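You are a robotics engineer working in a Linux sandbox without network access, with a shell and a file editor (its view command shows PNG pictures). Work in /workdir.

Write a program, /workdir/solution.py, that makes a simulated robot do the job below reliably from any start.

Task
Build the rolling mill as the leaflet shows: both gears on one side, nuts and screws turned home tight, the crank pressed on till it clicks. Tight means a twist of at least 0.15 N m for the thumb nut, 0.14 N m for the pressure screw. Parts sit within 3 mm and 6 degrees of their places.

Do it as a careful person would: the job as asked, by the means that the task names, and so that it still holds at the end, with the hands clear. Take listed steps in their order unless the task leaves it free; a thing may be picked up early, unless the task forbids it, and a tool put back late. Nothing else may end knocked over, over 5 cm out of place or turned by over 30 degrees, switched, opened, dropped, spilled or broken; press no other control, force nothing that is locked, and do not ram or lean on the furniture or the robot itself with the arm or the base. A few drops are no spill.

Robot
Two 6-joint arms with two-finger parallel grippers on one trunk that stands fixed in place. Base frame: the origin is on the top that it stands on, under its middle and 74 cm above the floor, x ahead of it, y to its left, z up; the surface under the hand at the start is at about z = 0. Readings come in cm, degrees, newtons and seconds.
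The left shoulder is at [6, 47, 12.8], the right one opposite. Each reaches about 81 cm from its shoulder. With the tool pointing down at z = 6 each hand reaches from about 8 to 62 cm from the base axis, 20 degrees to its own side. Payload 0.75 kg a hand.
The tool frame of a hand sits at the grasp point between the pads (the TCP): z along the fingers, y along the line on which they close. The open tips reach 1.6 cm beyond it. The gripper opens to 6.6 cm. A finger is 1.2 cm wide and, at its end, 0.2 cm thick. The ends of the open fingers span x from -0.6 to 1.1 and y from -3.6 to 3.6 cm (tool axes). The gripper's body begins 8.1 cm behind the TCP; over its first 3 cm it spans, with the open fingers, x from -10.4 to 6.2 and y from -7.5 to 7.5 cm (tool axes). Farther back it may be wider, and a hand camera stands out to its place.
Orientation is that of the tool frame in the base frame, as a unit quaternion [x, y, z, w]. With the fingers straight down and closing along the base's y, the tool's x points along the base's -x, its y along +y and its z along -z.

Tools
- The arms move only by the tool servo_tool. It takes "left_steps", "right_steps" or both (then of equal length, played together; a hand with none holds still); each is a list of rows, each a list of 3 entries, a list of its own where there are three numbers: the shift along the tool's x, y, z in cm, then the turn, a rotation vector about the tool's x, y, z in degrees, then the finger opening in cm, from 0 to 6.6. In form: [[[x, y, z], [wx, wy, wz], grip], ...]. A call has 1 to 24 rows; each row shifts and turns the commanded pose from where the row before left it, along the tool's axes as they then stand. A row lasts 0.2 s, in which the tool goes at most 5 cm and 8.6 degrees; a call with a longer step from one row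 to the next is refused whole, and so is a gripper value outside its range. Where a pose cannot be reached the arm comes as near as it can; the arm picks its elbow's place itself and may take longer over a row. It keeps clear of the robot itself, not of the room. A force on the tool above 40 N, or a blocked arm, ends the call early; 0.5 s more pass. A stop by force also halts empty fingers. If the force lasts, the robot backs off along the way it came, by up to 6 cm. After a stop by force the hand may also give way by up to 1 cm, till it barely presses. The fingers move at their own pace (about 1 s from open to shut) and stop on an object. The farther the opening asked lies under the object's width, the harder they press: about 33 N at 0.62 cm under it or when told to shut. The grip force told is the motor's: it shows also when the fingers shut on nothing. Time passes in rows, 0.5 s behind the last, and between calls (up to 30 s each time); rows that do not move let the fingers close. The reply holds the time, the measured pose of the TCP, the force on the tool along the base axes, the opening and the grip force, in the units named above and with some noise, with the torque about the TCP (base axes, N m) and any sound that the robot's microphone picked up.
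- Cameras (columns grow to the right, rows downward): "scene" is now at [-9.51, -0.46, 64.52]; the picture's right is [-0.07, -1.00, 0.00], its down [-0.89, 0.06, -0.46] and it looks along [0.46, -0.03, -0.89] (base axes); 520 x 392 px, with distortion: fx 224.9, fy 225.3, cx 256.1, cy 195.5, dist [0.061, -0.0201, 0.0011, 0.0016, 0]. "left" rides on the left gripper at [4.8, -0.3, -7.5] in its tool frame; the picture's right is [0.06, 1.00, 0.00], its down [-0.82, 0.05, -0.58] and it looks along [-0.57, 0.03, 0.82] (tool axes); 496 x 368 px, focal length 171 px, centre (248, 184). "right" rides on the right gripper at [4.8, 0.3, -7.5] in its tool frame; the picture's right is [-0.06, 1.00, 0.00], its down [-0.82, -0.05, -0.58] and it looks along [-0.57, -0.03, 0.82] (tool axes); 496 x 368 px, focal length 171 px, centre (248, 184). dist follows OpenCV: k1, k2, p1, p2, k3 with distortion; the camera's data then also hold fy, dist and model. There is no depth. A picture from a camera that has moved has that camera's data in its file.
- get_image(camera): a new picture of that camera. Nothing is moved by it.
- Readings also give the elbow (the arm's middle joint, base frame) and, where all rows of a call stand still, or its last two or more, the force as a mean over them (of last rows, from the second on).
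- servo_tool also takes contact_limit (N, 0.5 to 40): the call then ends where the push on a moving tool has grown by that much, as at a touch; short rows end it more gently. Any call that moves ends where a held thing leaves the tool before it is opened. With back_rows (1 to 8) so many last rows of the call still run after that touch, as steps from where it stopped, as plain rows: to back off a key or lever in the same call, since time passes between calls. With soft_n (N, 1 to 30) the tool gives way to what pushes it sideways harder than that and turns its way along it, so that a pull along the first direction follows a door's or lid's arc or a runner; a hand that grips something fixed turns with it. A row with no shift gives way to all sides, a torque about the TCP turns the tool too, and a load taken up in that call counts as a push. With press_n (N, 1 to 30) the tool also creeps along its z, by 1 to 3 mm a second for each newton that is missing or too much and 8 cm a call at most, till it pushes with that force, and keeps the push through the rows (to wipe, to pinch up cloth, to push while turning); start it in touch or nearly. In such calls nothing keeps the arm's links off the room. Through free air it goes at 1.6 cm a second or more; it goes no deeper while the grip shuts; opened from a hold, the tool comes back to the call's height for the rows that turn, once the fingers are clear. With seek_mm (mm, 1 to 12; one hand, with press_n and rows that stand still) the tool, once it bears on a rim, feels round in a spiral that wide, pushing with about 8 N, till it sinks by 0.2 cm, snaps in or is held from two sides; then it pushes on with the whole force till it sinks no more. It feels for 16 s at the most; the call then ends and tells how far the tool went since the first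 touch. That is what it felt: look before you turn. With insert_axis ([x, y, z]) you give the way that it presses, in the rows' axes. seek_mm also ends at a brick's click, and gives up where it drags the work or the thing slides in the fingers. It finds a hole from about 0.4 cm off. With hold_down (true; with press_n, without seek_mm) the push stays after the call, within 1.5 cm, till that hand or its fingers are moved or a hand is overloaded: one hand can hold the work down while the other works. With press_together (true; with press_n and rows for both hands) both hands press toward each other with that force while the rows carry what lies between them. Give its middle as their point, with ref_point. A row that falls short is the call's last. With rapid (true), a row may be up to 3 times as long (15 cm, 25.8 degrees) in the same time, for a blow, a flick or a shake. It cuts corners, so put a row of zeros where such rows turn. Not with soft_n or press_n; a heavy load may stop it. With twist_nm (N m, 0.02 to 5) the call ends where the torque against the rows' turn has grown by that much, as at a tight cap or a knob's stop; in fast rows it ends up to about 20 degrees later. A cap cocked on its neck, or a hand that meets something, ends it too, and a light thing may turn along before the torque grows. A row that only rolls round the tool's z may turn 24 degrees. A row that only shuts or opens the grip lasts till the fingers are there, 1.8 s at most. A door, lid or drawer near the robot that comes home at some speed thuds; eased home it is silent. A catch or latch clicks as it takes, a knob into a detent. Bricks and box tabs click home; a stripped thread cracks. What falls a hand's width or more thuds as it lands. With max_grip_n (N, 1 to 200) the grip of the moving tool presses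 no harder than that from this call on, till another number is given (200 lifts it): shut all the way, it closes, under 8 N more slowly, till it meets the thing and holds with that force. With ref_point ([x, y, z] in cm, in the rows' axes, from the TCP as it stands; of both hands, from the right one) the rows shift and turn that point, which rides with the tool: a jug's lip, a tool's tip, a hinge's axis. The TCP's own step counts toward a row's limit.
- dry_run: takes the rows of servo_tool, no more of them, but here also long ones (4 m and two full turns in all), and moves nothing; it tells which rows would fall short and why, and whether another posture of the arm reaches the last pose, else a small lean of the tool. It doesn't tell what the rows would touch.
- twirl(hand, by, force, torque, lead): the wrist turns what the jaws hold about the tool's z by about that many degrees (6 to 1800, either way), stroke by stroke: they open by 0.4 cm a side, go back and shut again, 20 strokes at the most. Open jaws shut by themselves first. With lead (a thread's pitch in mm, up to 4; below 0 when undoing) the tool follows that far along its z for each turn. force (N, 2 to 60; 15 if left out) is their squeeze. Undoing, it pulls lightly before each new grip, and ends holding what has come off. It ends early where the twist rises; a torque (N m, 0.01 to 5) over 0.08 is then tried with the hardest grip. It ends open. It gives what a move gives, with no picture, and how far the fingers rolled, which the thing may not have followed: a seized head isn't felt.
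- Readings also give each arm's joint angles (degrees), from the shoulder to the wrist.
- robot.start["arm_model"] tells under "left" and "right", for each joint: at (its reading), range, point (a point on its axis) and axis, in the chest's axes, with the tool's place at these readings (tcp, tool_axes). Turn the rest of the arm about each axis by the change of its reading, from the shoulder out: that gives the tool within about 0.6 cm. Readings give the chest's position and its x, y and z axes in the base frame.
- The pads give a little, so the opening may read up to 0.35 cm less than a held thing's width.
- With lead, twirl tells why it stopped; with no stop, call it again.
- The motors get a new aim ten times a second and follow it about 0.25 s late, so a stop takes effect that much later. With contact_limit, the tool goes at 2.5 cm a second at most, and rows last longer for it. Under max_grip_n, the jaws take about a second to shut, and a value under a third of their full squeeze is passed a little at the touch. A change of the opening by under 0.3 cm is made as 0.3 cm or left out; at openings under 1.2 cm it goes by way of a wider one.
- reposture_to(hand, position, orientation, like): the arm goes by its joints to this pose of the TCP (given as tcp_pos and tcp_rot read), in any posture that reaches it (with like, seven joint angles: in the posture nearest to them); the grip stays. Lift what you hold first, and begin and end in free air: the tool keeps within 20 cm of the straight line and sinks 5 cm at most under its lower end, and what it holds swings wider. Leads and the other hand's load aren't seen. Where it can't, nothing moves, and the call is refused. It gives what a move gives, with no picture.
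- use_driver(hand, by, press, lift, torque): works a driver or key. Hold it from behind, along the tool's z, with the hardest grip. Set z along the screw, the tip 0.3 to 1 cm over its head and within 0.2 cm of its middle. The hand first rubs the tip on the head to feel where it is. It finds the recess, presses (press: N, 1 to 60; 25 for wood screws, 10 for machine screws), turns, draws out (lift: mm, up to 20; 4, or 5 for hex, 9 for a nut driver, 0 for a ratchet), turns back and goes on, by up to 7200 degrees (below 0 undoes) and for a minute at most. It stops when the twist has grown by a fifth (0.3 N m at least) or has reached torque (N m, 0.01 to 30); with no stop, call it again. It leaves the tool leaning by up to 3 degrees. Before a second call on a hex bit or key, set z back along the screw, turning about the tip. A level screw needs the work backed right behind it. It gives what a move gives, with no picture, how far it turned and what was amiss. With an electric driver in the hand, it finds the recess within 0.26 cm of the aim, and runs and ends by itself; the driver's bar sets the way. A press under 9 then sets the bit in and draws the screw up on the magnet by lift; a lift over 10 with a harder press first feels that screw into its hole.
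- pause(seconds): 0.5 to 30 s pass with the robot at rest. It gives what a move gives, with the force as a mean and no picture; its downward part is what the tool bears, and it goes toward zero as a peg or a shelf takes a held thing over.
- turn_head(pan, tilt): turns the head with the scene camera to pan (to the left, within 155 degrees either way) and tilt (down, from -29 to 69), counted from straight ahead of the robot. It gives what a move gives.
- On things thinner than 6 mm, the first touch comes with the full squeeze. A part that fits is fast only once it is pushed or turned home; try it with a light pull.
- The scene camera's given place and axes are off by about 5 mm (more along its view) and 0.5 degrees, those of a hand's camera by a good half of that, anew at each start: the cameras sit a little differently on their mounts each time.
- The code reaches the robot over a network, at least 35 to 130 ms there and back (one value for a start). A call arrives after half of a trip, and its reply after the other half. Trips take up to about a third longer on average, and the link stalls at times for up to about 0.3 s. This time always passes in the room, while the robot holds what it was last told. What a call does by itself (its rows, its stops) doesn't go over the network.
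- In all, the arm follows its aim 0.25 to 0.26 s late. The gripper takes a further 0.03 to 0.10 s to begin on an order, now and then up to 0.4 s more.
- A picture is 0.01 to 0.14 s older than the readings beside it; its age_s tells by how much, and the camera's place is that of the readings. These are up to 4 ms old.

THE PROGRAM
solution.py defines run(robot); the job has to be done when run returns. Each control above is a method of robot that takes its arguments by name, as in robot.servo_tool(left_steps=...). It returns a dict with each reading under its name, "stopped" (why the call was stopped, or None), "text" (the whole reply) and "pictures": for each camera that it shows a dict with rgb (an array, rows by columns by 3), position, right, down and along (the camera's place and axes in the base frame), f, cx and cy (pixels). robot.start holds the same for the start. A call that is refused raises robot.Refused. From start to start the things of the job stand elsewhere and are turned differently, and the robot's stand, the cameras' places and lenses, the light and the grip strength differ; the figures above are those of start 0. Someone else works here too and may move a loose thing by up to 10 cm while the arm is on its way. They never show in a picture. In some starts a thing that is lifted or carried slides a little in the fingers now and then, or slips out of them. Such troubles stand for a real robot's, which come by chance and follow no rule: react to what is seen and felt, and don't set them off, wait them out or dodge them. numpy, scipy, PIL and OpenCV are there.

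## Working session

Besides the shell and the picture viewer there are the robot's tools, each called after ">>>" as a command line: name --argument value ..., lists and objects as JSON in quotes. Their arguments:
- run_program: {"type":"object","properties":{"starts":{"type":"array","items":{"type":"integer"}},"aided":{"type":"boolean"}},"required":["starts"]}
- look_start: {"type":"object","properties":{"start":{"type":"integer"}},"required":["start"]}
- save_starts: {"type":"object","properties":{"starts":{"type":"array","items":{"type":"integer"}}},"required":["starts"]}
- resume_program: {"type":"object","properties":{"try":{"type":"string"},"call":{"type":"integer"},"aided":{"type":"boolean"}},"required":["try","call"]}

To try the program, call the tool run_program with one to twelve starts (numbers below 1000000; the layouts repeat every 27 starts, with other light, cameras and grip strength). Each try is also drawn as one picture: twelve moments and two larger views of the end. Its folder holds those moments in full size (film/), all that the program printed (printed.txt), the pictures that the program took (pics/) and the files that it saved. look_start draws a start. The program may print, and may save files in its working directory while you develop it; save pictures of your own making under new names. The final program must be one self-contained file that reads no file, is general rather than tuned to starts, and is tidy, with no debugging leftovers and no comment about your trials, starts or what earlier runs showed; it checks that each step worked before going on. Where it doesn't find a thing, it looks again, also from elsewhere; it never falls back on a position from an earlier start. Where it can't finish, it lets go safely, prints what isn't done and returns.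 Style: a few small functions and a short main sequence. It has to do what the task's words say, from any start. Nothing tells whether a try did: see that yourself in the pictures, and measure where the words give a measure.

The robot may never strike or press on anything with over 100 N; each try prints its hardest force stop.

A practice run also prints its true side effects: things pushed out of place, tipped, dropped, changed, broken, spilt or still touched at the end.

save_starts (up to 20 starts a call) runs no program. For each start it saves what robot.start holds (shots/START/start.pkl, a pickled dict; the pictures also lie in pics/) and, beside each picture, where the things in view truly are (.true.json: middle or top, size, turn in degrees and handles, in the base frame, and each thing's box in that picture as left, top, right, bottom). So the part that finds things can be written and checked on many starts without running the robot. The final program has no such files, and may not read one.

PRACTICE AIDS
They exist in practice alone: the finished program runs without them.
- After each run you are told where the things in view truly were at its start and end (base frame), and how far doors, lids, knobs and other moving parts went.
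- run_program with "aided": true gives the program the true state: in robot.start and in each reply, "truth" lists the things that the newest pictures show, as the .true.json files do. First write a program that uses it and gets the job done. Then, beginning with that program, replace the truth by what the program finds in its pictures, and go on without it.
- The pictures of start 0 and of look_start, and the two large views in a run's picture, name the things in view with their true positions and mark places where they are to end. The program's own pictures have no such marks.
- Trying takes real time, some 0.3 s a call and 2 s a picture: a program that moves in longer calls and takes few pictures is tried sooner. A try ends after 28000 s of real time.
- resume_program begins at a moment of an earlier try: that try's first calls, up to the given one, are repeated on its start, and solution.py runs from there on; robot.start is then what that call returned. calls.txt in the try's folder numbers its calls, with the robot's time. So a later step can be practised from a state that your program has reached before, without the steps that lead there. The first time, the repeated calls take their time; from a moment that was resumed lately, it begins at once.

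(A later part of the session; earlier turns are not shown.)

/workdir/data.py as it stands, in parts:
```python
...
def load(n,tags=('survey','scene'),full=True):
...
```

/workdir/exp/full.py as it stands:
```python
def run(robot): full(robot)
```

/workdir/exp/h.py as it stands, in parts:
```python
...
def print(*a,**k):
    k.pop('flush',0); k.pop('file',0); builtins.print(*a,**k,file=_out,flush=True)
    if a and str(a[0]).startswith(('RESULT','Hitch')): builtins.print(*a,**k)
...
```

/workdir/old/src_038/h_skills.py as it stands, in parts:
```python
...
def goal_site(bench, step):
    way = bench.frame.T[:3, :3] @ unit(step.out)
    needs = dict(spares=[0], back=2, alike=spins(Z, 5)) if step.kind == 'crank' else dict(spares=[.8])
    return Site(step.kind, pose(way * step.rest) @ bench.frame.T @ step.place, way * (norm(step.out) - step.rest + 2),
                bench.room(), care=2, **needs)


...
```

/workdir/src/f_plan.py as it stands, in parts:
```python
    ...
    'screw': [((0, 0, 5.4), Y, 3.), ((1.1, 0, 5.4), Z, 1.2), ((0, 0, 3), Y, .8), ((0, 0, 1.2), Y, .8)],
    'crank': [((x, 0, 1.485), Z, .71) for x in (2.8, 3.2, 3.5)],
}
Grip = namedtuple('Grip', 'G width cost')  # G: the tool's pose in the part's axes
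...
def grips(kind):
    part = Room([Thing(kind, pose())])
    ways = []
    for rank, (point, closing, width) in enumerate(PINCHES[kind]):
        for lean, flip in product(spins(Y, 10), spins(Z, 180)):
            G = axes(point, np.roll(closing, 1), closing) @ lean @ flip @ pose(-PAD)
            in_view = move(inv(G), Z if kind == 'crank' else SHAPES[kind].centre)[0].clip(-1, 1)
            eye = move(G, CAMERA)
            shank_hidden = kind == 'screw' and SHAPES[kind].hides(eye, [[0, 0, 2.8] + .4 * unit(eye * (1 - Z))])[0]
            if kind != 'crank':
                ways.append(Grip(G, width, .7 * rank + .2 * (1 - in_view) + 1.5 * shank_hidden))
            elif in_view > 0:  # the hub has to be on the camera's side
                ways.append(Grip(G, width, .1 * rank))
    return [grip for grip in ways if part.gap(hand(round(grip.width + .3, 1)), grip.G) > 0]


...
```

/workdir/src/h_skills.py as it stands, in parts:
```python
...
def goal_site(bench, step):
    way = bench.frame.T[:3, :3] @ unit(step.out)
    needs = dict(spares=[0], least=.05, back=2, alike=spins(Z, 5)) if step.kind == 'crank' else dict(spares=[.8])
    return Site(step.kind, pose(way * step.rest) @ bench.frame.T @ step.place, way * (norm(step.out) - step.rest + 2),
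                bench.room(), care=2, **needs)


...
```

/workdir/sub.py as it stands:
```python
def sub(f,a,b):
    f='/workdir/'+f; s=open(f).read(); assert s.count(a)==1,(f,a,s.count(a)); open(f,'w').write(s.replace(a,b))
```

View /workdir/runs/045_start10/film.png

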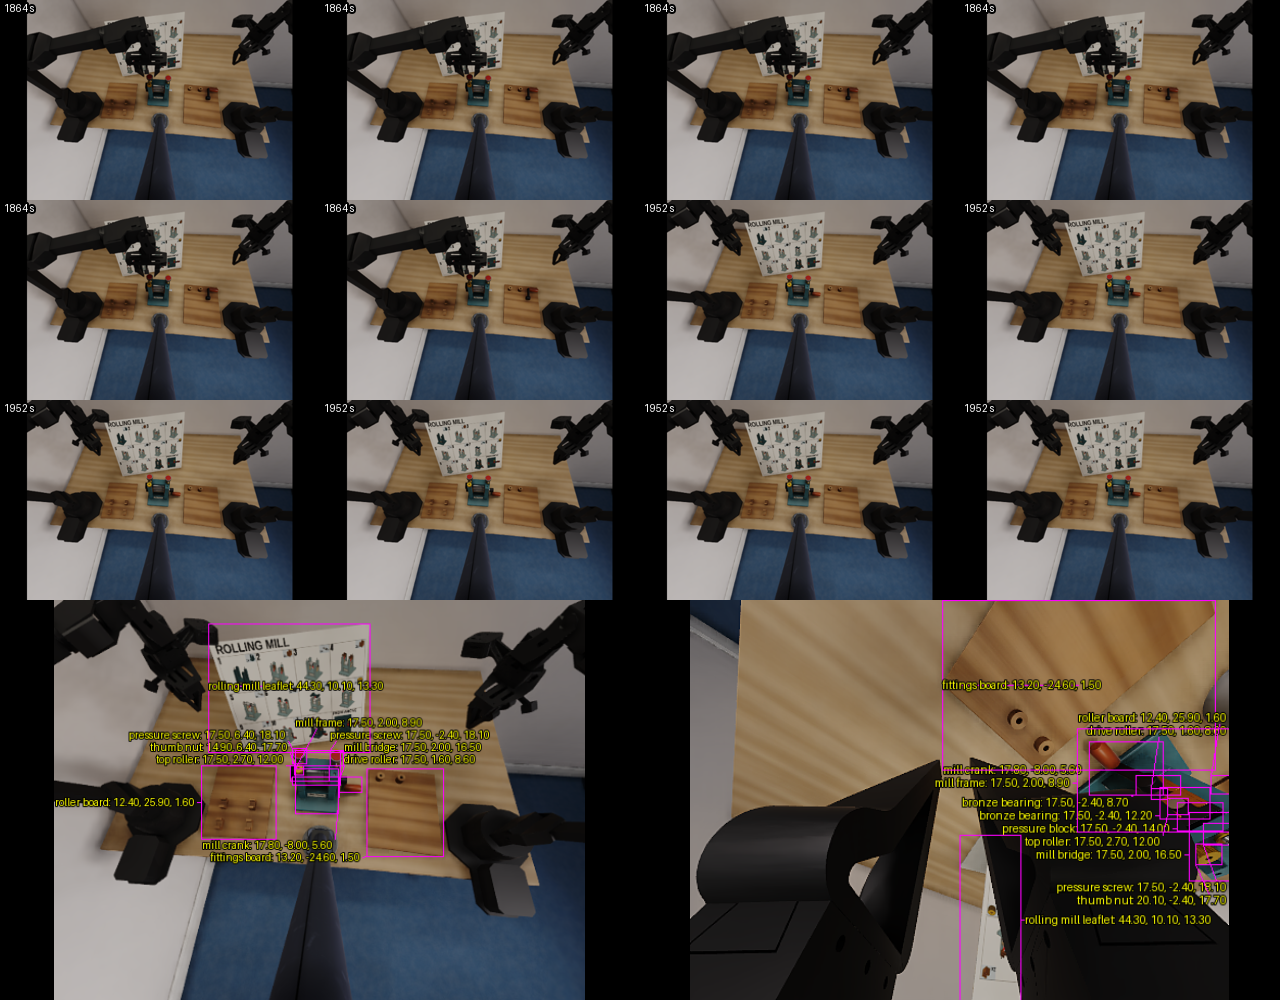

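```bash
cd /workdir && cat > ed.py <<'E'
from sub import sub
sub('src/f_plan.py',"""    'crank': [((x, 0, 1.485), Z, .71) for x in (2.8, 3.2, 3.5)],""","""    'crank': [((3.5, 0, 1.485), Z, .71)],""")
sub('src/f_plan.py',"""            if kind != 'crank':
                ways.append(Grip(G, width, .7 * rank + .2 * (1 - in_view) + 1.5 * shank_hidden))
            elif in_view > 0:  # the hub has to be on the camera's side
                ways.append(Grip(G, width, .1 * rank))
""","""            if kind != 'crank' or in_view > 0:  # the crank's hub has to be on the camera's side
                ways.append(Grip(G, width, .7 * rank + .2 * (1 - in_view) + 1.5 * shank_hidden))
""")
sub('src/h_skills.py',"spares=[0], least=.05, back=2","spares=[0], back=2")
E
python3 ed.py; ./build.sh exp/h.py exp/full.py; export OMP_NUM_THREADS=1 OPENBLAS_NUM_THREADS=1; (python3 t28.py "range(0,27,2)" 99 13 > v/o1.txt & python3 t28.py "range(1,27,2)" 99 13 > v/o2.txt; wait; cat v/o1.txt v/o2.txt | tr '\n' ';'); rm -rf old/src_046; cp -r src old/src_046
```

```text
0 |cr R20>30:2.3 34;2 |cr R10>30:2.4 35;4 |cr R19>30:2.2 36;6 |cr R20>30:2.3 35;8 |cr R19>30:2.2 34;10 |cr R20>30:2.3 35;12 |cr R18>30:2.2 34;14 |cr R20>25:2.5 34;16 |cr R20>30:2.3 34;18 |cr R20>30:2.2 36;20 |cr R20>30:2.3 33;22 |cr R20>30:2.3 33;24 |cr R19>30:2.2 34;26 |cr R20>30:2.2 34;1 |cr R20>30:2.3 34;3 |cr R10>30:2.8 33;5 |cr R19>30:2.2 34;7 |cr R19>30:2.2 34;9 |cr R20>30:2.2 34;11 |cr R20>30:2.2 35;13 |cr R20>30:2.3 35;15 |cr R20>30:2.3 34;17 |cr R20>30:2.2 34;19 |cr R19>30:2.2 34;21 |cr R20>30:2.3 34;23 |cr R20>30:2.3 34;25 |cr R20>30:2.2 33;
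```

>>> run_program --starts '[9,12,16,19,20,21,23,24]' --aided true

```text
start 9: the program ran to its end; ended at 2154 s after 1157 calls; force stops 0; side effects: none; picture: runs/046_start9/film.png
truly, at the start (base frame, cm): bronze bearing middle [1.8, -15.4, 2.5], turned 42.0 degrees; bronze bearing middle [4.7, -24.6, 2.5], turned -89.0 degrees; bronze bearing middle [6.1, -33.2, 2.5], turned 127.0 degrees; bronze bearing middle [9.6, -11.2, 1.7], turned 91.0 degrees; pressure block middle [11.5, -24.4, 1.9], turned -89.0 degrees; pressure block middle [11.7, -31.2, 1.9], turned -89.0 degrees; drive roller middle [1.6, 25.5, 2.9], turned 11.0 degrees; top roller middle [8.0, 26.8, 2.9], turned -2.0 degrees; mill bridge middle [16.6, 20.7, 1.7], turned -93.0 degrees; thumb nut middle [17.5, -15.2, 1.5], turned 162.0 degrees; pressure screw middle [32.7, -29.2, 1.5], turned -43.0 degrees; thumb nut middle [17.5, -22.3, 1.5], turned 91.0 degrees; pressure screw middle [30.5, -16.1, 3.0], turned 28.0 degrees; mill crank middle [21.3, -30.5, 2.0], turned 1.0 degrees; fittings board middle [14.2, -24.4, 1.5], turned -89.0 degrees; rolling mill leaflet middle [45.6, 0.5, 13.3], turned -84.0 degrees
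truly, at the end (base frame, cm): bronze bearing middle [17.5, -2.4, 8.7], turned -90.0 degrees; bronze bearing middle [17.5, -2.4, 12.2], turned 90.0 degrees; pressure block middle [17.5, -2.4, 14.0], turned -90.0 degrees; pressure block middle [17.5, 6.4, 14.0], turned 90.0 degrees; drive roller middle [17.5, 1.6, 8.6], turned -180.0 degrees; top roller middle [17.5, 2.8, 12.0], turned -135.0 degrees; mill bridge middle [17.4, 2.0, 16.5], turned -90.0 degrees; thumb nut middle [20.1, -2.4, 17.7], turned 158.0 degrees; pressure screw middle [17.4, -2.4, 18.1], turned -60.0 degrees; thumb nut middle [14.9, 6.4, 17.7], turned 15.0 degrees; pressure screw middle [17.5, 6.4, 18.1], turned -27.0 degrees; mill crank middle [18.2, -8.0, 5.7], turned 0.0 degrees; fittings board middle [14.2, -24.4, 1.5], turned -89.0 degrees; roller board middle [10.0, 26.2, 1.6], turned -87.0 degrees; mill frame middle [17.5, 2.0, 8.9], turned -90.0 degrees; rolling mill leaflet middle [45.6, 0.5, 13.3], turned -84.0 degrees
RESULT [1157 t2154 cpu381] be be dr be be to bl bl br nu nu sc sc cr 313 MB

start 12: the program ran to its end; ended at 3222 s after 1800 calls; force stops 0; side effects: none; picture: runs/046_start12/film.png
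truly, at the start (base frame, cm): bronze bearing middle [3.6, -17.1, 2.5], turned -117.0 degrees; bronze bearing middle [2.9, -23.1, 2.5], turned 147.0 degrees; bronze bearing middle [4.1, -31.7, 2.5], turned -81.0 degrees; bronze bearing middle [14.8, -11.4, 2.3], turned 39.0 degrees; pressure block middle [11.8, -23.0, 1.9], turned -90.0 degrees; pressure block middle [9.9, -28.0, 1.9], turned -2.0 degrees; drive roller middle [6.1, 23.5, 2.9], turned -63.0 degrees; top roller middle [12.4, 25.3, 2.9], turned -65.0 degrees; mill bridge middle [19.4, 32.3, 1.7], turned 93.0 degrees; thumb nut middle [3.3, -11.6, 1.0], turned 61.0 degrees; pressure screw middle [33.2, -27.4, 1.5], turned -87.0 degrees; thumb nut middle [17.9, -21.0, 1.5], turned 90.0 degrees; pressure screw middle [25.9, -20.9, 2.3], turned -64.0 degrees; mill crank middle [21.5, -29.2, 2.0], turned 0.0 degrees; fittings board middle [14.5, -23.0, 1.5], turned -90.0 degrees; roller board middle [14.5, 24.8, 1.6], turned -83.0 degrees
truly, at the end (base frame, cm): bronze bearing middle [17.5, -2.4, 12.2], turned 90.0 degrees; bronze bearing middle [17.5, -2.4, 8.7], turned 90.0 degrees; pressure block middle [17.5, -2.4, 14.0], turned -90.0 degrees; drive roller middle [17.5, 1.6, 8.6], turned -91.0 degrees; top roller middle [17.5, 2.6, 12.0], turned -92.0 degrees; mill bridge middle [17.5, 1.9, 16.5], turned 90.0 degrees; thumb nut middle [14.9, 6.4, 17.7], turned -65.0 degrees; pressure screw middle [17.6, 6.3, 18.1], turned 64.0 degrees; thumb nut middle [20.1, -2.4, 17.7], turned 88.0 degrees; pressure screw middle [17.5, -2.5, 18.1], turned 135.0 degrees; mill crank middle [18.2, -7.3, 3.2], turned -24.0 degrees; mill frame middle [17.5, 2.0, 8.9], turned -90.0 degrees; fittings board middle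 [14.5, -23.0, 1.5], turned -90.0 degrees; roller board middle [14.5, 24.8, 1.6], turned -83.0 degrees; rolling mill leaflet middle [45.1, -0.1, 13.3], turned -94.0 degrees
Hitch: the bearing has turned in the fingers
Hitch: the bearing has slipped
Hitch: the right arm has no clear way
Hitch: the crank has slipped
Hitch: the crank is not where it was
Hitch: the crank is not where it was
Hitch: the crank is not where it was
RESULT [1800 t3222 cpu545] be be dr (h) be (h) be to bl bl br nu nu (h) sc sc (h) (h) (h) (h) 379 MB

start 16: the program ran to its end; ended at 2090 s after 1220 calls; force stops 0; side effects: none; picture: runs/046_start16/film.png
truly, at the start (base frame, cm): bronze bearing middle [6.0, -17.1, 2.5], turned -88.0 degrees; bronze bearing middle [6.2, -25.3, 2.5], turned 178.0 degrees; bronze bearing middle [6.4, -30.7, 2.5], turned -88.0 degrees; bronze bearing middle [12.1, -15.3, 2.5], turned -137.0 degrees; pressure block middle [13.2, -26.4, 1.9], turned 146.0 degrees; pressure block middle [12.2, -32.9, 1.9], turned -44.0 degrees; drive roller middle [2.0, 24.5, 2.9], turned -74.0 degrees; top roller middle [8.5, 25.4, 2.9], turned -75.0 degrees; mill bridge middle [18.5, 30.3, 1.7], turned -137.0 degrees; thumb nut middle [0.3, -12.3, 0.7], turned 144.0 degrees; pressure screw middle [24.9, -16.1, 3.8], turned 92.0 degrees; thumb nut middle [19.0, -21.5, 1.5], turned 92.0 degrees; pressure screw middle [25.1, -22.5, 3.8], turned 92.0 degrees; mill crank middle [22.9, -29.6, 2.0], turned 2.0 degrees; fittings board middle [15.7, -23.6, 1.5], turned -88.0 degrees; rolling mill leaflet middle [48.4, 8.5, 13.3], turned -93.0 degrees
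truly, at the end (base frame, cm): bronze bearing middle [17.5, -2.4, 12.2], turned -90.0 degrees; bronze bearing middle [17.5, -2.4, 8.7], turned 90.0 degrees; pressure block middle [17.5, -2.4, 14.0], turned 90.0 degrees; pressure block middle [17.5, 6.4, 14.0], turned 90.0 degrees; drive roller middle [17.5, 1.6, 8.6], turned -180.0 degrees; top roller middle [17.5, 2.8, 12.0], turned -121.0 degrees; mill bridge middle [17.5, 2.0, 16.5], turned -90.0 degrees; thumb nut middle [14.9, 6.4, 17.7], turned 45.0 degrees; pressure screw middle [17.5, -2.4, 18.1], turned 79.0 degrees; thumb nut middle [20.1, -2.4, 17.7], turned 68.0 degrees; pressure screw middle [17.5, 6.4, 18.1], turned 76.0 degrees; mill crank middle [18.1, -8.0, 5.7], turned 0.0 degrees; fittings board middle [15.6, -23.6, 1.5], turned -88.0 degrees; roller board middle [10.5, 24.7, 1.6], turned -90.0 degrees; rolling mill leaflet middle [49.5, 8.1, 13.3], turned -93.0 degrees; mill frame middle [17.5, 2.0, 8.9], turned -90.0 degrees
Hitch: the bearing has slipped
RESULT [1220 t2090 cpu293] be (h) be dr be be to bl bl br nu nu sc sc cr 320 MB

start 19: the program ran to its end; ended at 2149 s after 1224 calls; force stops 0; side effects: none; picture: runs/046_start19/film.png
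truly, at the start (base frame, cm): bronze bearing middle [2.0, -17.7, 2.5], turned 94.0 degrees; bronze bearing middle [5.1, -24.2, 2.5], turned -87.0 degrees; bronze bearing middle [5.4, -31.0, 2.5], turned -87.0 degrees; bronze bearing middle [10.9, -13.6, 2.5], turned -87.0 degrees; pressure block middle [10.2, -22.4, 1.9], turned 163.0 degrees; pressure block middle [11.0, -30.0, 1.9], turned 67.0 degrees; drive roller middle [6.1, 24.2, 2.9], turned -40.0 degrees; top roller middle [12.1, 26.9, 2.9], turned -44.0 degrees; mill bridge middle [21.0, 28.8, 1.7], turned -74.0 degrees; thumb nut middle [4.5, -12.7, 1.0], turned 17.0 degrees; pressure screw middle [23.7, -16.0, 3.8], turned 93.0 degrees; thumb nut middle [17.9, -21.5, 1.5], turned 93.0 degrees; pressure screw middle [24.0, -22.4, 3.8], turned 93.0 degrees; mill crank middle [21.9, -29.6, 2.0], turned 3.0 degrees; fittings board middle [14.6, -23.7, 1.5], turned -87.0 degrees; roller board middle [14.2, 26.8, 1.6], turned -74.0 degrees
truly, at the end (base frame, cm): bronze bearing middle [17.5, -2.4, 8.7], turned -90.0 degrees; bronze bearing middle [17.5, -2.4, 12.2], turned -90.0 degrees; pressure block middle [17.5, -2.4, 14.0], turned 90.0 degrees; pressure block middle [17.5, 6.4, 14.0], turned 90.0 degrees; drive roller middle [17.5, 1.6, 8.6], turned -180.0 degrees; top roller middle [17.5, 2.7, 12.0], turned -121.0 degrees; mill bridge middle [17.6, 1.9, 16.5], turned -90.0 degrees; thumb nut middle [14.9, 6.4, 17.7], turned 113.0 degrees; pressure screw middle [17.6, -2.5, 18.1], turned 108.0 degrees; thumb nut middle [20.1, -2.4, 17.7], turned 64.0 degrees; pressure screw middle [17.6, 6.3, 18.1], turned 148.0 degrees; mill crank middle [18.2, -8.0, 5.7], turned 0.0 degrees; roller board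 middle [14.2, 26.8, 1.6], turned -74.0 degrees; fittings board middle [14.6, -23.7, 1.5], turned -87.0 degrees; rolling mill leaflet middle [44.1, 4.7, 13.3], turned -84.0 degrees; mill frame middle [17.5, 2.0, 8.9], turned -90.0 degrees
Hitch: the bearing has slipped
Hitch: the crank has slipped
RESULT [1224 t2149 cpu274] (h) be be dr be be to bl bl br nu nu sc sc (h) cr 322 MB

start 20: the program ran to its end; ended at 1934 s after 1074 calls; force stops 0; side effects: none; picture: runs/046_start20/film.png
truly, at the start (base frame, cm): bronze bearing middle [0.9, -16.5, 2.2], turned -6.0 degrees; bronze bearing middle [6.9, -24.7, 2.5], turned -83.0 degrees; bronze bearing middle [5.1, -29.8, 2.5], turned 67.0 degrees; bronze bearing middle [17.4, -13.1, 2.5], turned 86.0 degrees; pressure block middle [13.6, -23.8, 1.9], turned -83.0 degrees; pressure block middle [15.1, -33.5, 1.9], turned -41.0 degrees; drive roller middle [3.3, 20.1, 2.9], turned -63.0 degrees; top roller middle [9.6, 22.0, 2.9], turned -65.0 degrees; mill bridge middle [19.0, 27.0, 1.7], turned -104.0 degrees; thumb nut middle [8.3, -20.1, 1.5], turned 4.0 degrees; pressure screw middle [24.9, -15.2, 3.8], turned 97.0 degrees; thumb nut middle [19.4, -21.1, 1.5], turned 97.0 degrees; pressure screw middle [25.6, -21.6, 3.8], turned 97.0 degrees; mill crank middle [24.0, -28.9, 2.0], turned 7.0 degrees; fittings board middle [16.3, -23.5, 1.5], turned -83.0 degrees
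truly, at the end (base frame, cm): bronze bearing middle [17.5, -2.4, 12.2], turned -90.0 degrees; bronze bearing middle [17.5, -2.4, 8.7], turned 90.0 degrees; pressure block middle [17.5, -2.4, 14.0], turned -90.0 degrees; pressure block middle [17.5, 6.4, 14.0], turned 90.0 degrees; drive roller middle [17.5, 1.7, 8.6], turned -180.0 degrees; top roller middle [17.5, 2.8, 12.0], turned -3.0 degrees; mill bridge middle [17.5, 2.0, 16.5], turned -90.0 degrees; thumb nut middle [14.9, 6.4, 17.7], turned 88.0 degrees; pressure screw middle [17.5, -2.4, 18.1], turned 71.0 degrees; thumb nut middle [20.1, -2.4, 17.7], turned 61.0 degrees; pressure screw middle [17.5, 6.4, 18.1], turned 144.0 degrees; mill crank middle [18.2, -8.0, 5.7], turned 0.0 degrees; fittings board middle [16.3, -23.6, 1.5], turned -83.0 degrees; roller board middle [11.7, 21.6, 1.6], turned -82.0 degrees; mill frame middle [17.5, 2.0, 8.9], turned -90.0 degrees; rolling mill leaflet middle [46.7, 0.9, 13.3], turned -82.0 degrees
Hitch: the nut is not where it was
RESULT [1074 t1934 cpu261] be be dr be be to bl bl br (h) nu nu sc sc cr 324 MB

start 21: the program ran to its end; ended at 2843 s after 1549 calls; force stops 0; side effects: none; picture: runs/046_start21/film.png
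truly, at the start (base frame, cm): bronze bearing middle [1.8, -19.9, 2.5], turned 110.0 degrees; bronze bearing middle [3.3, -25.4, 2.5], turned 149.0 degrees; bronze bearing middle [4.9, -33.7, 2.5], turned 57.0 degrees; bronze bearing middle [11.3, -10.4, 1.3], turned -89.0 degrees; pressure block middle [9.0, -23.5, 1.9], turned 104.0 degrees; pressure block middle [13.6, -31.6, 1.9], turned -158.0 degrees; drive roller middle [4.5, 20.0, 2.9], turned -72.0 degrees; top roller middle [10.9, 21.2, 2.9], turned -74.0 degrees; mill bridge middle [20.7, 27.0, 1.7], turned 78.0 degrees; thumb nut middle [18.9, -16.7, 1.5], turned 133.0 degrees; pressure screw middle [23.8, -16.3, 3.8], turned 92.0 degrees; thumb nut middle [17.9, -21.7, 1.5], turned 92.0 degrees; pressure screw middle [24.1, -22.7, 3.8], turned 92.0 degrees; mill crank middle [21.8, -29.9, 2.0], turned 2.0 degrees; fittings board middle [14.6, -23.9, 1.5], turned -88.0 degrees; roller board middle [13.0, 20.6, 1.6], turned -88.0 degrees
truly, at the end (base frame, cm): bronze bearing middle [17.5, -2.4, 8.7], turned 91.0 degrees; bronze bearing middle [17.4, 6.4, 12.2], turned -89.0 degrees; bronze bearing middle [17.5, -2.4, 12.2], turned 90.0 degrees; pressure block middle [17.5, -2.4, 14.0], turned 91.0 degrees; pressure block middle [17.4, 6.4, 14.0], turned -89.0 degrees; drive roller middle [17.4, 1.6, 8.6], turned -179.0 degrees; top roller middle [17.4, 2.7, 12.0], turned -174.0 degrees; mill bridge middle [17.4, 2.1, 16.5], turned 90.0 degrees; thumb nut middle [20.1, -2.4, 17.7], turned 107.0 degrees; pressure screw middle [17.4, -2.3, 18.1], turned 90.0 degrees; thumb nut middle [14.8, 6.4, 17.7], turned -48.0 degrees; pressure screw middle [17.3, 6.5, 18.1], turned 90.0 degrees; mill crank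 middle [18.2, -8.0, 5.7], turned 1.0 degrees; fittings board middle [14.6, -23.9, 1.5], turned -88.0 degrees; roller board middle [13.0, 20.6, 1.6], turned -88.0 degrees; mill frame middle [17.4, 2.0, 8.9], turned -90.0 degrees
Hitch: the nut does not go in
Hitch: the nut has slipped
Hitch: the nut is not where it was
Hitch: the nut is not where it was
Hitch: the nut has turned in the fingers
RESULT [1549 t2843 cpu490] be be dr be be to bl bl br (h) (h) nu (h) (h) (h) nu sc sc cr 350 MB

start 23: the program ran to its end; ended at 2743 s after 1486 calls; force stops 1, the hardest at 40 N; side effects: none; picture: runs/046_start23/film.png
truly, at the start (base frame, cm): bronze bearing middle [-0.3, -32.7, 2.1], turned -11.0 degrees; bronze bearing middle [3.8, -23.9, 2.5], turned -147.0 degrees; bronze bearing middle [18.9, -21.6, 2.5], turned 27.0 degrees; bronze bearing middle [18.1, -14.0, 2.5], turned 60.0 degrees; pressure block middle [11.1, -21.1, 1.9], turned 29.0 degrees; pressure block middle [6.6, -31.7, 1.9], turned 15.0 degrees; drive roller middle [6.6, 24.7, 2.9], turned -78.0 degrees; top roller middle [13.2, 25.3, 2.9], turned -79.0 degrees; mill bridge middle [23.7, 33.7, 1.7], turned -84.0 degrees; thumb nut middle [10.2, -11.0, 1.1], turned -172.0 degrees; pressure screw middle [37.9, -23.1, 1.5], turned 112.0 degrees; thumb nut middle [9.3, -25.9, 1.5], turned 88.0 degrees; pressure screw middle [24.5, -19.9, 1.8], turned 135.0 degrees; mill crank middle [21.5, -29.2, 2.0], turned 0.0 degrees; roller board middle [15.1, 24.5, 1.6], turned -93.0 degrees; fittings board middle [14.5, -23.0, 1.5], turned -90.0 degrees
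truly, at the end (base frame, cm): bronze bearing middle [17.5, -2.4, 12.2], turned -90.0 degrees; bronze bearing middle [17.5, -2.4, 8.7], turned 91.0 degrees; pressure block middle [17.5, -2.4, 14.0], turned -90.0 degrees; pressure block middle [17.4, 6.5, 14.0], turned 91.0 degrees; drive roller middle [17.5, 1.7, 8.6], turned -179.0 degrees; top roller middle [17.5, 2.7, 12.0], turned -143.0 degrees; mill bridge middle [17.4, 2.0, 16.5], turned 90.0 degrees; thumb nut middle [14.8, 6.4, 17.7], turned -173.0 degrees; pressure screw middle [17.4, 6.4, 18.1], turned -134.0 degrees; thumb nut middle [20.1, -2.3, 17.7], turned 65.0 degrees; pressure screw middle [17.4, -2.4, 18.1], turned -130.0 degrees; mill crank middle [18.2, -8.0, 5.7], turned 1.0 degrees; roller board middle [15.1, 24.5, 1.6], turned -93.0 degrees; fittings board middle [14.5, -23.0, 1.5], turned -90.0 degrees; rolling mill leaflet middle [45.3, 8.5, 13.3], turned -87.0 degrees; mill frame middle [17.5, 2.0, 8.9], turned -90.0 degrees
Hitch: the bearing has slipped
Hitch: something stops the right arm
Hitch: the nut has turned in the fingers
Hitch: the nut has turned in the fingers
Hitch: the crank sticks
RESULT [1486 t2743 cpu567] (h) be be dr be be to bl bl br nu (h) (h) (h) nu sc sc (h) cr 327 MB

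start 24: the program ran to its end; ended at 2470 s after 1341 calls; force stops 0; side effects: none; picture: runs/046_start24/film.png
truly, at the start (base frame, cm): bronze bearing middle [2.0, -12.6, 2.5], turned -140.0 degrees; bronze bearing middle [5.0, -23.0, 2.5], turned -90.0 degrees; bronze bearing middle [3.4, -30.9, 2.5], turned 175.0 degrees; bronze bearing middle [14.4, -9.4, 1.3], turned -85.0 degrees; pressure block middle [11.8, -23.0, 1.9], turned -90.0 degrees; pressure block middle [12.4, -27.6, 1.9], turned -5.0 degrees; drive roller middle [3.2, 21.9, 2.9], turned -69.0 degrees; top roller middle [9.6, 23.5, 2.9], turned -70.0 degrees; mill bridge middle [18.4, 31.2, 1.7], turned 126.0 degrees; thumb nut middle [17.1, -17.4, 1.5], turned 41.0 degrees; pressure screw middle [22.4, -20.9, 2.3], turned 148.0 degrees; thumb nut middle [7.7, -34.5, 1.0], turned 9.0 degrees; pressure screw middle [43.0, -23.3, 1.5], turned -94.0 degrees; mill crank middle [21.5, -29.2, 2.0], turned 0.0 degrees; rolling mill leaflet middle [46.2, 4.6, 13.3], turned -72.0 degrees; mill frame middle [17.5, 2.0, 8.9], turned -90.0 degrees
truly, at the end (base frame, cm): bronze bearing middle [17.5, -2.4, 8.7], turned 90.0 degrees; bronze bearing middle [17.5, -2.4, 12.2], turned 90.0 degrees; pressure block middle [17.5, 6.4, 14.0], turned 90.0 degrees; pressure block middle [17.5, -2.4, 14.0], turned -90.0 degrees; drive roller middle [17.5, 1.6, 8.6], turned -180.0 degrees; top roller middle [17.5, 2.7, 12.0], turned -135.0 degrees; mill bridge middle [17.4, 1.9, 16.5], turned 90.0 degrees; thumb nut middle [20.1, -2.4, 17.7], turned 13.0 degrees; pressure screw middle [17.4, -2.5, 18.1], turned -70.0 degrees; thumb nut middle [14.9, 6.4, 17.7], turned -169.0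 degrees; pressure screw middle [17.4, 6.3, 18.1], turned -143.0 degrees; mill crank middle [17.9, -8.0, 5.6], turned 0.0 degrees; fittings board middle [14.5, -23.0, 1.5], turned -90.0 degrees; roller board middle [11.7, 23.1, 1.6], turned -84.0 degrees; rolling mill leaflet middle [46.2, 4.6, 13.3], turned -72.0 degrees; mill frame middle [17.5, 2.0, 8.9], turned -90.0 degrees
Hitch: the bearing has turned in the fingers
Hitch: the bearing is not where it was
Hitch: the nut has turned in the fingers
RESULT [1341 t2470 cpu414] be (h) be dr be (h) be to bl bl br nu (h) nu sc sc cr 325 MB
```

```bash
cd /workdir; grep -n "checkpoint 13" runs/046_start12/log.txt; sed -n '/checkpoint 13/,$p' runs/046_start12/log.txt | cut -c1-250
```

```text
386:== checkpoint 13 [1198 t2250 cpu459]
== checkpoint 13 [1198 t2250 cpu459]
  examined [1206 t2270 cpu463] right crank [ 21.4  -29.45   2.01] up [ 0.  1. -0.] 0.6 3
  pick [1206 t2270 cpu463] right crank lean 20>30 cost 2.3 to [17.49 -4.4   8.65]
   closed [1212 t2280 cpu463] 0.73 lean 20 off [-0.04  0.05 -0.04]
   load [1215 t2282 cpu463] moved [ 0.06 -0.01 -0.04 -0.05  0.11  0.03] est [ 21.24 -29.52   5.91] tilt 90.0 TRUE [21.5, -29.3, 5.9] 90 0.0
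   picked [1215 t2282 cpu463] 0.73 vs plan [ 0.1   0.02 -0.04 -0.05  0.11  0.11]
   ! [1216 t2286 cpu464] servo_tool stopped in row 10 (right hand): the held thing left the tool; the commanded pose is now the measured one stopped in row 10 (right hand): the held thing left the tool; the commanded pose is now the measured one
   TROUBLE in insert [1216 t2286 cpu464] the crank has slipped
   TROUBLE in fit_crank [1216 t2286 cpu464] the crank has slipped
Hitch: the crank has slipped
== checkpoint trouble [1216 t2286 cpu464]
overview [1219 t2290 cpu466] frame [17.51  1.9  -0.18] 0.74 fittings board [ 14.39 -22.91  -0.25] 0.68 roller board [14.4  24.61  7.07] 0.59 leaflet [45.32 -0.09 -3.92] 0.40
survey [1249 t2336 cpu470]
survey [1298 t2418 cpu479]
survey [1332 t2469 cpu483]
survey [1355 t2505 cpu485]
survey [1381 t2545 cpu488] cra[18.5 -7.   3.3]0.33
   TROUBLE in examine [1389 t2558 cpu490] the crank is not where it was
   TROUBLE in fetch [1389 t2558 cpu490] the crank is not where it was
   TROUBLE in fit_crank [1389 t2558 cpu490] the crank is not where it was
Hitch: the crank is not where it was
== checkpoint trouble [1389 t2558 cpu490]
overview [1391 t2562 cpu492] frame [17.51  1.9  -0.18] 0.74 fittings board [ 14.39 -22.91  -0.25] 0.68 roller board [14.4  24.61  7.07] 0.59 leaflet [45.32 -0.09 -3.92] 0.40
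survey [1420 t2607 cpu496]
survey [1479 t2700 cpu505]
survey [1505 t2746 cpu509]
survey [1528 t2782 cpu511] cra[19.  -6.8  2.5]0.30
   TROUBLE in examine [1535 t2797 cpu513] the crank is not where it was
   TROUBLE in fetch [1535 t2797 cpu513] the crank is not where it was
   TROUBLE in fit_crank [1535 t2797 cpu513] the crank is not where it was
Hitch: the crank is not where it was
== checkpoint trouble [1535 t2797 cpu513]
overview [1537 t2800 cpu515] frame [17.51  1.9  -0.18] 0.74 fittings board [ 14.39 -22.91  -0.25] 0.68 roller board [14.4  24.61  7.07] 0.59 leaflet [45.32 -0.09 -3.92] 0.40
survey [1568 t2848 cpu519]
survey [1627 t2940 cpu528]
survey [1653 t2985 cpu531]
survey [1688 t3042 cpu534]
survey [1713 t3083 cpu536]
survey [1744 t3132 cpu539]
survey [1768 t3172 cpu541]
survey [1794 t3211 cpu543] cra[18.1 -7.8  3.4]0.34
   TROUBLE in examine [1800 t3222 cpu545] the crank is not where it was
   TROUBLE in fetch [1800 t3222 cpu545] the crank is not where it was
   TROUBLE in fit_crank [1800 t3222 cpu545] the crank is not where it was
Hitch: the crank is not where it was
== checkpoint trouble [1800 t3222 cpu545]
RESULT [1800 t3222 cpu545] be be dr (h) be (h) be to bl bl br nu nu (h) sc sc (h) (h) (h) (h) 379 MB
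```

```bash
cd /workdir && for r in 12 19 23; do echo == $r; grep -B14 -A3 "Hitch" runs/046_start$r/log.txt | grep -v "^overview\|^survey" | cut -c1-210 | head -n $([ $r = 12 ] && echo 56 || echo 100); done
```

```text
== 12
   let go [231 t439 cpu110] [-0.06 -0.13  9.05 -0.05  0.2   0.05] [-0.2, 0.6, -3.0]
   seat [242 t452 cpu112] drive roller 3 h-0.15 c0.48 ([17.5, 1.7, 8.6], -144.0, 90)
   JUDGE 0.12 True 
   TRUE [17.5, 1.7, 8.6] off 0.12 frame ([17.5, 2.0, 8.9], -90.0, 0)
== checkpoint 3 [242 t452 cpu112]
  examined [249 t470 cpu115] right bearing [  3.67 -17.26   2.53] up [-0. -0.  1.] 0.55 3
  pick [249 t470 cpu115] right bearing lean 0>0 cost 0.5 to [17.5 -2.5 10.5]
   closed [255 t478 cpu115] 2.66 lean 0 off [ 0.07  0.02 -0.03]
   load [258 t480 cpu116] moved [-0.2   0.07 -0.01 -0.    0.   -0.  ] est [  3.53 -17.43   6.5 ] tilt 0.5 TRUE [3.5, -17.3, 6.5] 0 -118.0
   picked [258 t480 cpu116] 2.66 vs plan [-0.14  0.07  0.02 -0.   -0.15 -0.  ]
   load [262 t488 cpu117] moved [ 0.51 -0.01 -0.24  0.   -9.29 -0.  ] est [17.66 -2.34 17.87] tilt 9.1 TRUE [17.4, -2.1, 18.0] 3 89.0
   sight [262 t488 cpu117] top [-0.02 -0.14  0.01  0.17 -0.02 -0.38]
   TROUBLE in insert [262 t488 cpu117] the bearing has turned in the fingers
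   TROUBLE in assemble [262 t488 cpu117] the bearing has turned in the fingers
Hitch: the bearing has turned in the fingers
== checkpoint trouble [262 t488 cpu117]
  set aside [262 t488 cpu117] right
   let go [266 t498 cpu118] [12.75 -9.6   0.68  3.4  -8.69 44.98] [1.3, 0.7, 0.3]
--
  pick [326 t600 cpu134] right bearing lean 20>20 cost 1.3 to [30.  4.  0.]
   closed [334 t615 cpu134] 2.66 lean 20 off [ 0.1  -0.04  0.06]
   load [337 t617 cpu135] moved [-0.04  0.02  0.   -0.    0.   -0.  ] est [  3.85 -31.98   6.48] tilt 0.1 TRUE [3.9, -31.7, 6.5] 0 -80.0
   picked [337 t617 cpu135] 2.66 vs plan [-0.14  0.02 -0.06 -0.   -0.07 -0.  ]
   load [341 t628 cpu136] moved [ 0.02 -0.02 -0.08  0.   -0.    0.  ] est [29.86  3.89  4.84] tilt 0.4 TRUE [30.0, 4.1, 4.8] 0 -164.0
   let go [343 t630 cpu136] [ 12.48   2.38  -0.01   0.27  -0.03 -74.26] [0.5, 0.5, 3.7]
  examined [357 t661 cpu139] left bearing [30.01  4.24  1.7 ] up [0. 0. 1.] 0.57 3
  pick [357 t661 cpu139] left bearing lean 0>0 cost 0.2 to [17.53  6.3  10.5 ]
   closed [363 t672 cpu139] 2.66 lean 0 off [ 0.08 -0.09 -0.03]
   load [366 t674 cpu139] moved [-0.06 -0.03  0.01  0.    0.    0.  ] est [29.99  4.63  4.94] tilt 0.3 TRUE [29.9, 4.6, 5.1] 0 -164.0
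   picked [366 t674 cpu139] 2.66 vs plan [-0.17 -0.03  0.04  0.   -0.1   0.  ]
   ! [367 t677 cpu140] servo_tool stopped in row 8 (left hand): the held thing left the tool; the commanded pose is now the measured one heard: thud | stopped in row 8 (left hand): the held thing left the tool;
   TROUBLE in insert [367 t677 cpu140] the bearing has slipped
   TROUBLE in assemble [367 t677 cpu140] the bearing has slipped
Hitch: the bearing has slipped
== checkpoint trouble [367 t677 cpu140]
   seat [375 t688 cpu143] bearing 3 h-0.25 c0.06 ([17.5, 6.4, 8.7], 90.0, 0)
--
   ! [925 t1677 cpu274] servo_tool stopped in row 16 (left hand): the torque grew by the amount asked; the commanded pose is now the measured one stopped in row 16 (left hand): the torque grew by the amount ask
   aimed [931 t1685 cpu275] [-0.07 -0.01 -0.06]
   seat [932 t1686 cpu275] nut 1 h0.03 c0.59 ([14.9, 6.4, 17.7], -65.0, 0)
   snug [935 t1689 cpu275] 0.34 33.0
   let go [935 t1689 cpu275] None [1.2, -1.5, 6.3]
   TRUE [14.9, 6.4, 17.7] off 0.00 frame ([17.5, 2.0, 8.9], -90.0, 0)
== checkpoint 11 [938 t1692 cpu275]
  examined [946 t1711 cpu277] right screw [ 25.64 -21.3    2.5 ] up [1. 0. 0.] 0.36 3
  pick [946 t1711 cpu296] right screw lean 10>10 cost 6.1 to [29.61 -8.97  1.51]
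   closed [955 t1745 cpu297] 2.86 lean 10 off [ 0.05 -0.07 -0.1 ]
   load [958 t1748 cpu297] moved [  4.54   0.09   1.92   1.39 -51.95   0.81] est [ 25.09 -20.53   4.25] tilt 38.1 TRUE [25.6, -21.1, 6.3] 90 -148.0
   picked [958 t1748 cpu297] 2.86 vs plan [  4.46   0.09   2.02   1.39 -52.16   0.81]
   TROUBLE in fetch [958 t1748 cpu297] the right arm has no clear way
   TROUBLE in assemble [958 t1748 cpu297] the right arm has no clear way
Hitch: the right arm has no clear way
== checkpoint trouble [958 t1748 cpu297]
  set aside [958 t1748 cpu297] right
   let go [962 t1756 cpu298] [ 12.19 -11.84   0.56 -24.72  33.53  74.41] [1.3, 1.0, 2.0]
--
== 19
calibrated [16 t37 cpu18] left 6 [-0.8  0.3 -0.2  3.1 -0.6 -0.3] [-0.23  0.09  0.08]
calibrated [31 t62 cpu20] right 6 [ 0.7  0.1  0.2 -2.2 -1.5  0.6] [-0.45  0.22  0.06]
== checkpoint 0 [74 t134 cpu75]
  examined [80 t176 cpu78] right bearing [ 10.81 -13.41   2.51] up [0. 0. 1.] 0.64 3
  pick [80 t176 cpu78] right bearing lean 0>0 cost 0.4 to [17.5  -2.27  7.5 ]
   closed [89 t191 cpu78] 2.66 lean 0 off [-0.09  0.06 -0.05]
   ! [91 t194 cpu78] servo_tool stopped in row 3 (right hand): the held thing left the tool; the commanded pose is now the measured one stopped in row 3 (right hand): the held thing left the tool; the commanded
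   TROUBLE in pick [91 t194 cpu78] the bearing has slipped
   TROUBLE in fetch [91 t194 cpu78] the bearing has slipped
   TROUBLE in assemble [91 t194 cpu78] the bearing has slipped
Hitch: the bearing has slipped
== checkpoint trouble [91 t194 cpu78]
   seat [100 t212 cpu82] bearing 3 h5.21 c-0.00 ([11.9, -13.6, 2.5], -90.0, 0)
--
   aimed [1101 t1960 cpu256] [0.04 0.06 0.08]
   seat [1102 t1961 cpu256] screw 1 h0.05 c0.53 ([17.6, 6.3, 18.1], 154.0, 0)
   snug [1107 t1966 cpu256] 0.35 30.1
   let go [1107 t1966 cpu256] None [1.8, -5.1, 3.2]
   TRUE [17.6, 6.3, 18.1] off 0.17 frame ([17.5, 2.0, 8.9], -90.0, 0)
== checkpoint 13 [1110 t1969 cpu256]
  examined [1118 t1990 cpu260] right crank [ 21.75 -29.53   2.  ] up [ 0.  1. -0.] 0.72 3
  pick [1118 t1990 cpu260] right crank lean 20>30 cost 2.3 to [17.5  -4.17  8.65]
   closed [1124 t2000 cpu260] 0.72 lean 20 off [-0.12  0.11  0.02]
   load [1127 t2002 cpu261] moved [-0.04  0.04 -0.03  0.14  0.17 -0.3 ] est [ 21.68 -29.67   5.9 ] tilt 89.9 TRUE [21.8, -29.7, 5.9] 90 3.0
   picked [1127 t2002 cpu261] 0.72 vs plan [ 0.08  0.01 -0.03  0.14  0.17 -0.01]
   ! [1128 t2006 cpu261] servo_tool stopped in row 7 (right hand): the held thing left the tool; the commanded pose is now the measured one stopped in row 7 (right hand): the held thing left the tool; the comma
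   TROUBLE in insert [1128 t2006 cpu261] the crank has slipped
   TROUBLE in fit_crank [1128 t2006 cpu261] the crank has slipped
Hitch: the crank has slipped
== checkpoint trouble [1128 t2006 cpu261]
== 23
calibrated [16 t38 cpu18] left 6 [ 0.3  0.1  0.1  1.  -0.1  2.3] [-0.33 -0.    0.12]
calibrated [31 t63 cpu20] right 6 [ 0.1 -0.2  0.3  1.3 -0.6  1. ] [ 0.33 -0.43  0.16]
== checkpoint 0 [75 t137 cpu76]
  examined [82 t182 cpu79] right bearing [ 19.02 -21.79   2.52] up [-0. -0.  1.] 0.54 3
  pick [82 t182 cpu79] right bearing lean 0>0 cost 0.4 to [17.47 -2.45  7.5 ]
   closed [89 t197 cpu80] 2.65 lean 0 off [-0.02  0.12 -0.13]
   ! [91 t200 cpu80] servo_tool stopped in row 3 (right hand): the held thing left the tool; the commanded pose is now the measured one stopped in row 3 (right hand): the held thing left the tool; the commanded
   TROUBLE in pick [91 t200 cpu80] the bearing has slipped
   TROUBLE in fetch [91 t200 cpu80] the bearing has slipped
   TROUBLE in assemble [91 t200 cpu80] the bearing has slipped
Hitch: the bearing has slipped
== checkpoint trouble [91 t200 cpu80]
   seat [101 t219 cpu83] bearing 3 h1.93 c-0.00 ([18.1, -14.0, 2.5], 60.0, 0)
--
     push [883 t1639 cpu388] [-0. -0.  0.] [-0.02  0.04  1.01] [3.1, 2.8, 12.8]
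     push [884 t1640 cpu388] [-0.   0.   1.7] [-0.06 -0.1   2.31] [-2.6, -6.5, -4.0]
   load [886 t1641 cpu388] moved [-0.03  0.01  0.   -0.    0.    0.  ] est [14.49  6.12 20.17] tilt 0.5 TRUE [14.6, 6.3, 20.0] 1 -60.0
   sight [886 t1641 cpu389] top [-0.15 -0.18  0.01  0.08 -0.16  1.02]
   aimed [898 t1663 cpu389] [-0.01 -0.12 -0.01]
     push [899 t1664 cpu389] [-0.    0.    0.65] [0.02 0.07 1.03] [0.9, 0.0, 8.1]
     push [900 t1665 cpu389] [-0. -0. -0.] [0.   0.14 1.01] [2.5, 1.3, 15.3]
     push [901 t1666 cpu389] [-0.   0.   1.7] [ 0.08 -0.21  1.69] [-1.5, -5.3, -3.0]
   load [903 t1667 cpu389] moved [-0.11 -0.01  0.04 -0.    0.    0.  ] est [14.57  6.03 19.49] tilt 0.6 TRUE [14.7, 6.2, 19.2] 0 -60.0
   sight [903 t1667 cpu390] top [-0.19 -0.12  0.    0.01 -0.21  0.72]
   ! [907 t1675 cpu390] servo_tool stopped in row 6 (right hand): the force on the tool passed its limit at 40 N (the readings are from after the stop); the commanded pose is now the measured one stops so far: 
   TROUBLE in aim_at [907 t1675 cpu390] something stops the right arm
   TROUBLE in insert [907 t1675 cpu390] something stops the right arm
   TROUBLE in assemble [907 t1675 cpu390] something stops the right arm
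Hitch: something stops the right arm
== checkpoint trouble [907 t1675 cpu390]
  set aside [907 t1675 cpu390] right
   let go [912 t1692 cpu391] [  12.56   -9.94    0.68    0.41    0.43 -135.03] [-1.2, -0.9, 7.0]
--
  pick [939 t1747 cpu413] left nut lean 10>10 cost 1.8 to [14.81  6.33 17.5 ]
   closed [947 t1766 cpu414] 2.07 lean 10 off [ 0.48  0.41 -0.28]
   load [950 t1769 cpu414] moved [-0.02 -0.04 -0.01  0.   -0.   -0.  ] est [30.39 -7.73  4.57] tilt 1.2 TRUE [30.3, -7.9, 4.6] 1 -149.0
   picked [950 t1769 cpu414] 2.07 vs plan [ 0.11 -0.04  0.27  0.   -0.86 -0.  ]
   load [956 t1778 cpu415] moved [ 0.   -0.01  0.01  0.   -0.    0.  ] est [14.98  6.25 19.28] tilt 0.4 TRUE [15.1, 6.2, 19.3] 0 -163.0
   sight [956 t1778 cpu416] top [-0.16 -0.04 -0.02  0.04 -0.17  0.25]
   aimed [961 t1788 cpu416] [-0.    0.01  0.14]
     push [962 t1789 cpu416] [-0.   -0.    0.65] [ 0.01 -0.12  0.81] [-1.2, 0.5, 11.0]
     push [963 t1790 cpu416] [-0. -0.  0.] [ 0.06 -0.26  0.65] [-0.2, -2.2, 14.5]
     push [964 t1791 cpu416] [-0.  -0.   1.7] [0.02 0.06 1.7 ] [0.1, 0.8, -3.3]
   load [966 t1792 cpu416] moved [-0.19 -0.01  0.1   0.   -6.48 -0.  ] est [14.72  6.59 19.58] tilt 6.7 TRUE [14.8, 6.6, 19.6] 6 -151.0
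   sight [966 t1792 cpu417] top [-0.13 -0.06 -0.01 -0.11 -0.16  0.33]
   TROUBLE in insert [966 t1792 cpu417] the nut has turned in the fingers
   TROUBLE in assemble [966 t1792 cpu417] the nut has turned in the fingers
Hitch: the nut has turned in the fingers
== checkpoint trouble [966 t1792 cpu417]
  set aside [966 t1792 cpu417] left
   let go [970 t1802 cpu418] [ 13.01   5.88   0.55  -4.28  -5.69 -75.17] [-0.4, -0.1, 2.7]
--
   aimed [1029 t1904 cpu431] [ 0.03 -0.03  0.09]
     push [1030 t1905 cpu431] [ 0.   -0.    0.65] [ 0.03 -0.05  0.7 ] [1.0, -6.2, 4.4]
     push [1031 t1906 cpu431] [0. 0. 0.] [ 0.04 -0.06  0.7 ] [0.6, -1.3, 9.4]
     push [1032 t1907 cpu431] [0.  0.  1.7] [-0.03 -0.01  1.5 ] [-0.3, 0.5, -3.2]
   load [1034 t1908 cpu431] moved [-0.22 -0.01 -0.05 -0.   -0.    0.  ] est [14.66  6.35 19.59] tilt 0.1 TRUE [14.8, 6.3, 19.5] 0 -147.0
   sight [1034 t1908 cpu432] top [-0.17 -0.03 -0.02  0.09 -0.12  0.49]
   aimed [1039 t1918 cpu432] [-0.   -0.02 -0.06]
     push [1040 t1919 cpu432] [ 0.03 -0.11  0.65] [ 0.05 -0.12  0.95] [0.5, -3.7, 9.8]
     push [1041 t1920 cpu432] [ 0.03 -0.11  0.  ] [ 0.08 -0.27  0.77] [0.2, -3.1, 14.1]
     push [1042 t1921 cpu432] [ 0.03 -0.11  1.7 ] [ 0.05 -0.05  1.72] [0.7, 4.0, -3.0]
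   load [1044 t1922 cpu433] moved [-0.15  0.01 -0.18  0.   -8.2  -0.  ] est [14.71  6.68 19.26] tilt 8.2 TRUE [14.8, 6.7, 19.4] 6 -149.0
   sight [1044 t1922 cpu433] top [-0.15 -0.01 -0.02  0.1  -0.12  0.39]
   TROUBLE in insert [1044 t1922 cpu433] the nut has turned in the fingers
   TROUBLE in assemble [1044 t1922 cpu433] the nut has turned in the fingers
Hitch: the nut has turned in the fingers
== checkpoint trouble [1044 t1922 cpu433]
  set aside [1044 t1922 cpu433] left
   let go [1047 t1930 cpu434] [ 12.5    5.96   0.35  -4.95  -7.06 -74.35] [-0.9, 0.1, 1.6]
--
  examined [1379 t2590 cpu557] right crank [ 21.67 -29.39   2.02] up [ 0.  1. -0.] 0.63 3
  pick [1379 t2590 cpu557] right crank lean 20>30 cost 2.3 to [17.48 -4.35  8.65]
   closed [1385 t2600 cpu557] 0.74 lean 20 off [-0.17  0.   -0.23]
   load [1388 t2602 cpu558] moved [ 0.09  0.31 -0.04 -0.08  0.17 -6.03] est [ 21.74 -29.53   5.96] tilt 90.3 TRUE [21.6, -29.4, 5.9] 91 0.0
   picked [1388 t2602 cpu558] 0.74 vs plan [ 0.25  0.53 -0.04 -0.08  0.17 -5.91]
   load [1391 t2606 cpu558] moved [ 0.    0.   -0.    0.07  0.    0.01] est [ 20.55 -10.31   7.97] tilt 89.9 TRUE [20.5, -10.2, 7.9] 90 0.0
   sight [1391 t2606 cpu559] top [-0.13 -0.12  0.   -0.01 -0.09  0.75]
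   aimed [1401 t2626 cpu559] [-0.04  0.02  0.05]
     push [1402 t2626 cpu559] [ 0.   -1.35 -0.  ] [ 0.03 -1.55 -0.03] [-3.4, -8.9, -1.1]
     push [1403 t2627 cpu559] [ 0.  -0.7 -0. ] [ 0.09 -1.11  0.07] [-4.4, -12.8, 0.3]
     push [1404 t2628 cpu559] [-0.  0. -0.] [ 0.12 -0.86  0.07] [-7.1, -24.5, 3.0]
     push [1405 t2629 cpu559] [-0.  -2.5 -0. ] [ 0.   -2.42 -0.27] [4.3, 7.5, -2.6]
   TROUBLE in insert [1405 t2629 cpu559] the crank sticks
   TROUBLE in fit_crank [1405 t2629 cpu559] the crank sticks
Hitch: the crank sticks
== checkpoint trouble [1405 t2629 cpu559]
  set aside [1405 t2629 cpu559] right
   let go [1409 t2637 cpu560] [ 5.74 -9.45  2.38 80.69 42.05 26.92] [1.1, 0.9, 2.9]
```

```bash
cd /workdir && export OMP_NUM_THREADS=1 OPENBLAS_NUM_THREADS=1; python3 vw.py 046_start12 1368 1390 full; python3 - <<'E'
import pickle
L=pickle.load(open('/workdir/runs/046_start12/log.pkl','rb'))
for e in L:
    if 1382<=e['n']<=1390:
        T=e['truth']; T=T['things'] if isinstance(T,dict) else T
        print(e['n'],[t for t in T if t['name']=='mill crank'])
E
```

```text
[1368, 1370, 1372, 1374, 1379, 1381, 1385, 1387, 1389]
1385 [{'name': 'mill crank', 'centre': [18.2, -7.3, 3.2], 'size': [8.4, 2.4, 7.3], 'yaw': -24.0, 'tilt': 11, 'foot_top_z': [-1.2, 7.6]}]
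1387 [{'name': 'mill crank', 'centre': [18.2, -7.3, 3.2], 'size': [8.4, 2.4, 7.3], 'yaw': -24.0, 'tilt': 11, 'foot_top_z': [-1.2, 7.6]}]
1389 [{'name': 'mill crank', 'centre': [18.2, -7.3, 3.2], 'size': [8.4, 2.4, 7.3], 'yaw': -24.0, 'tilt': 11, 'foot_top_z': [-1.2, 7.6]}]
```

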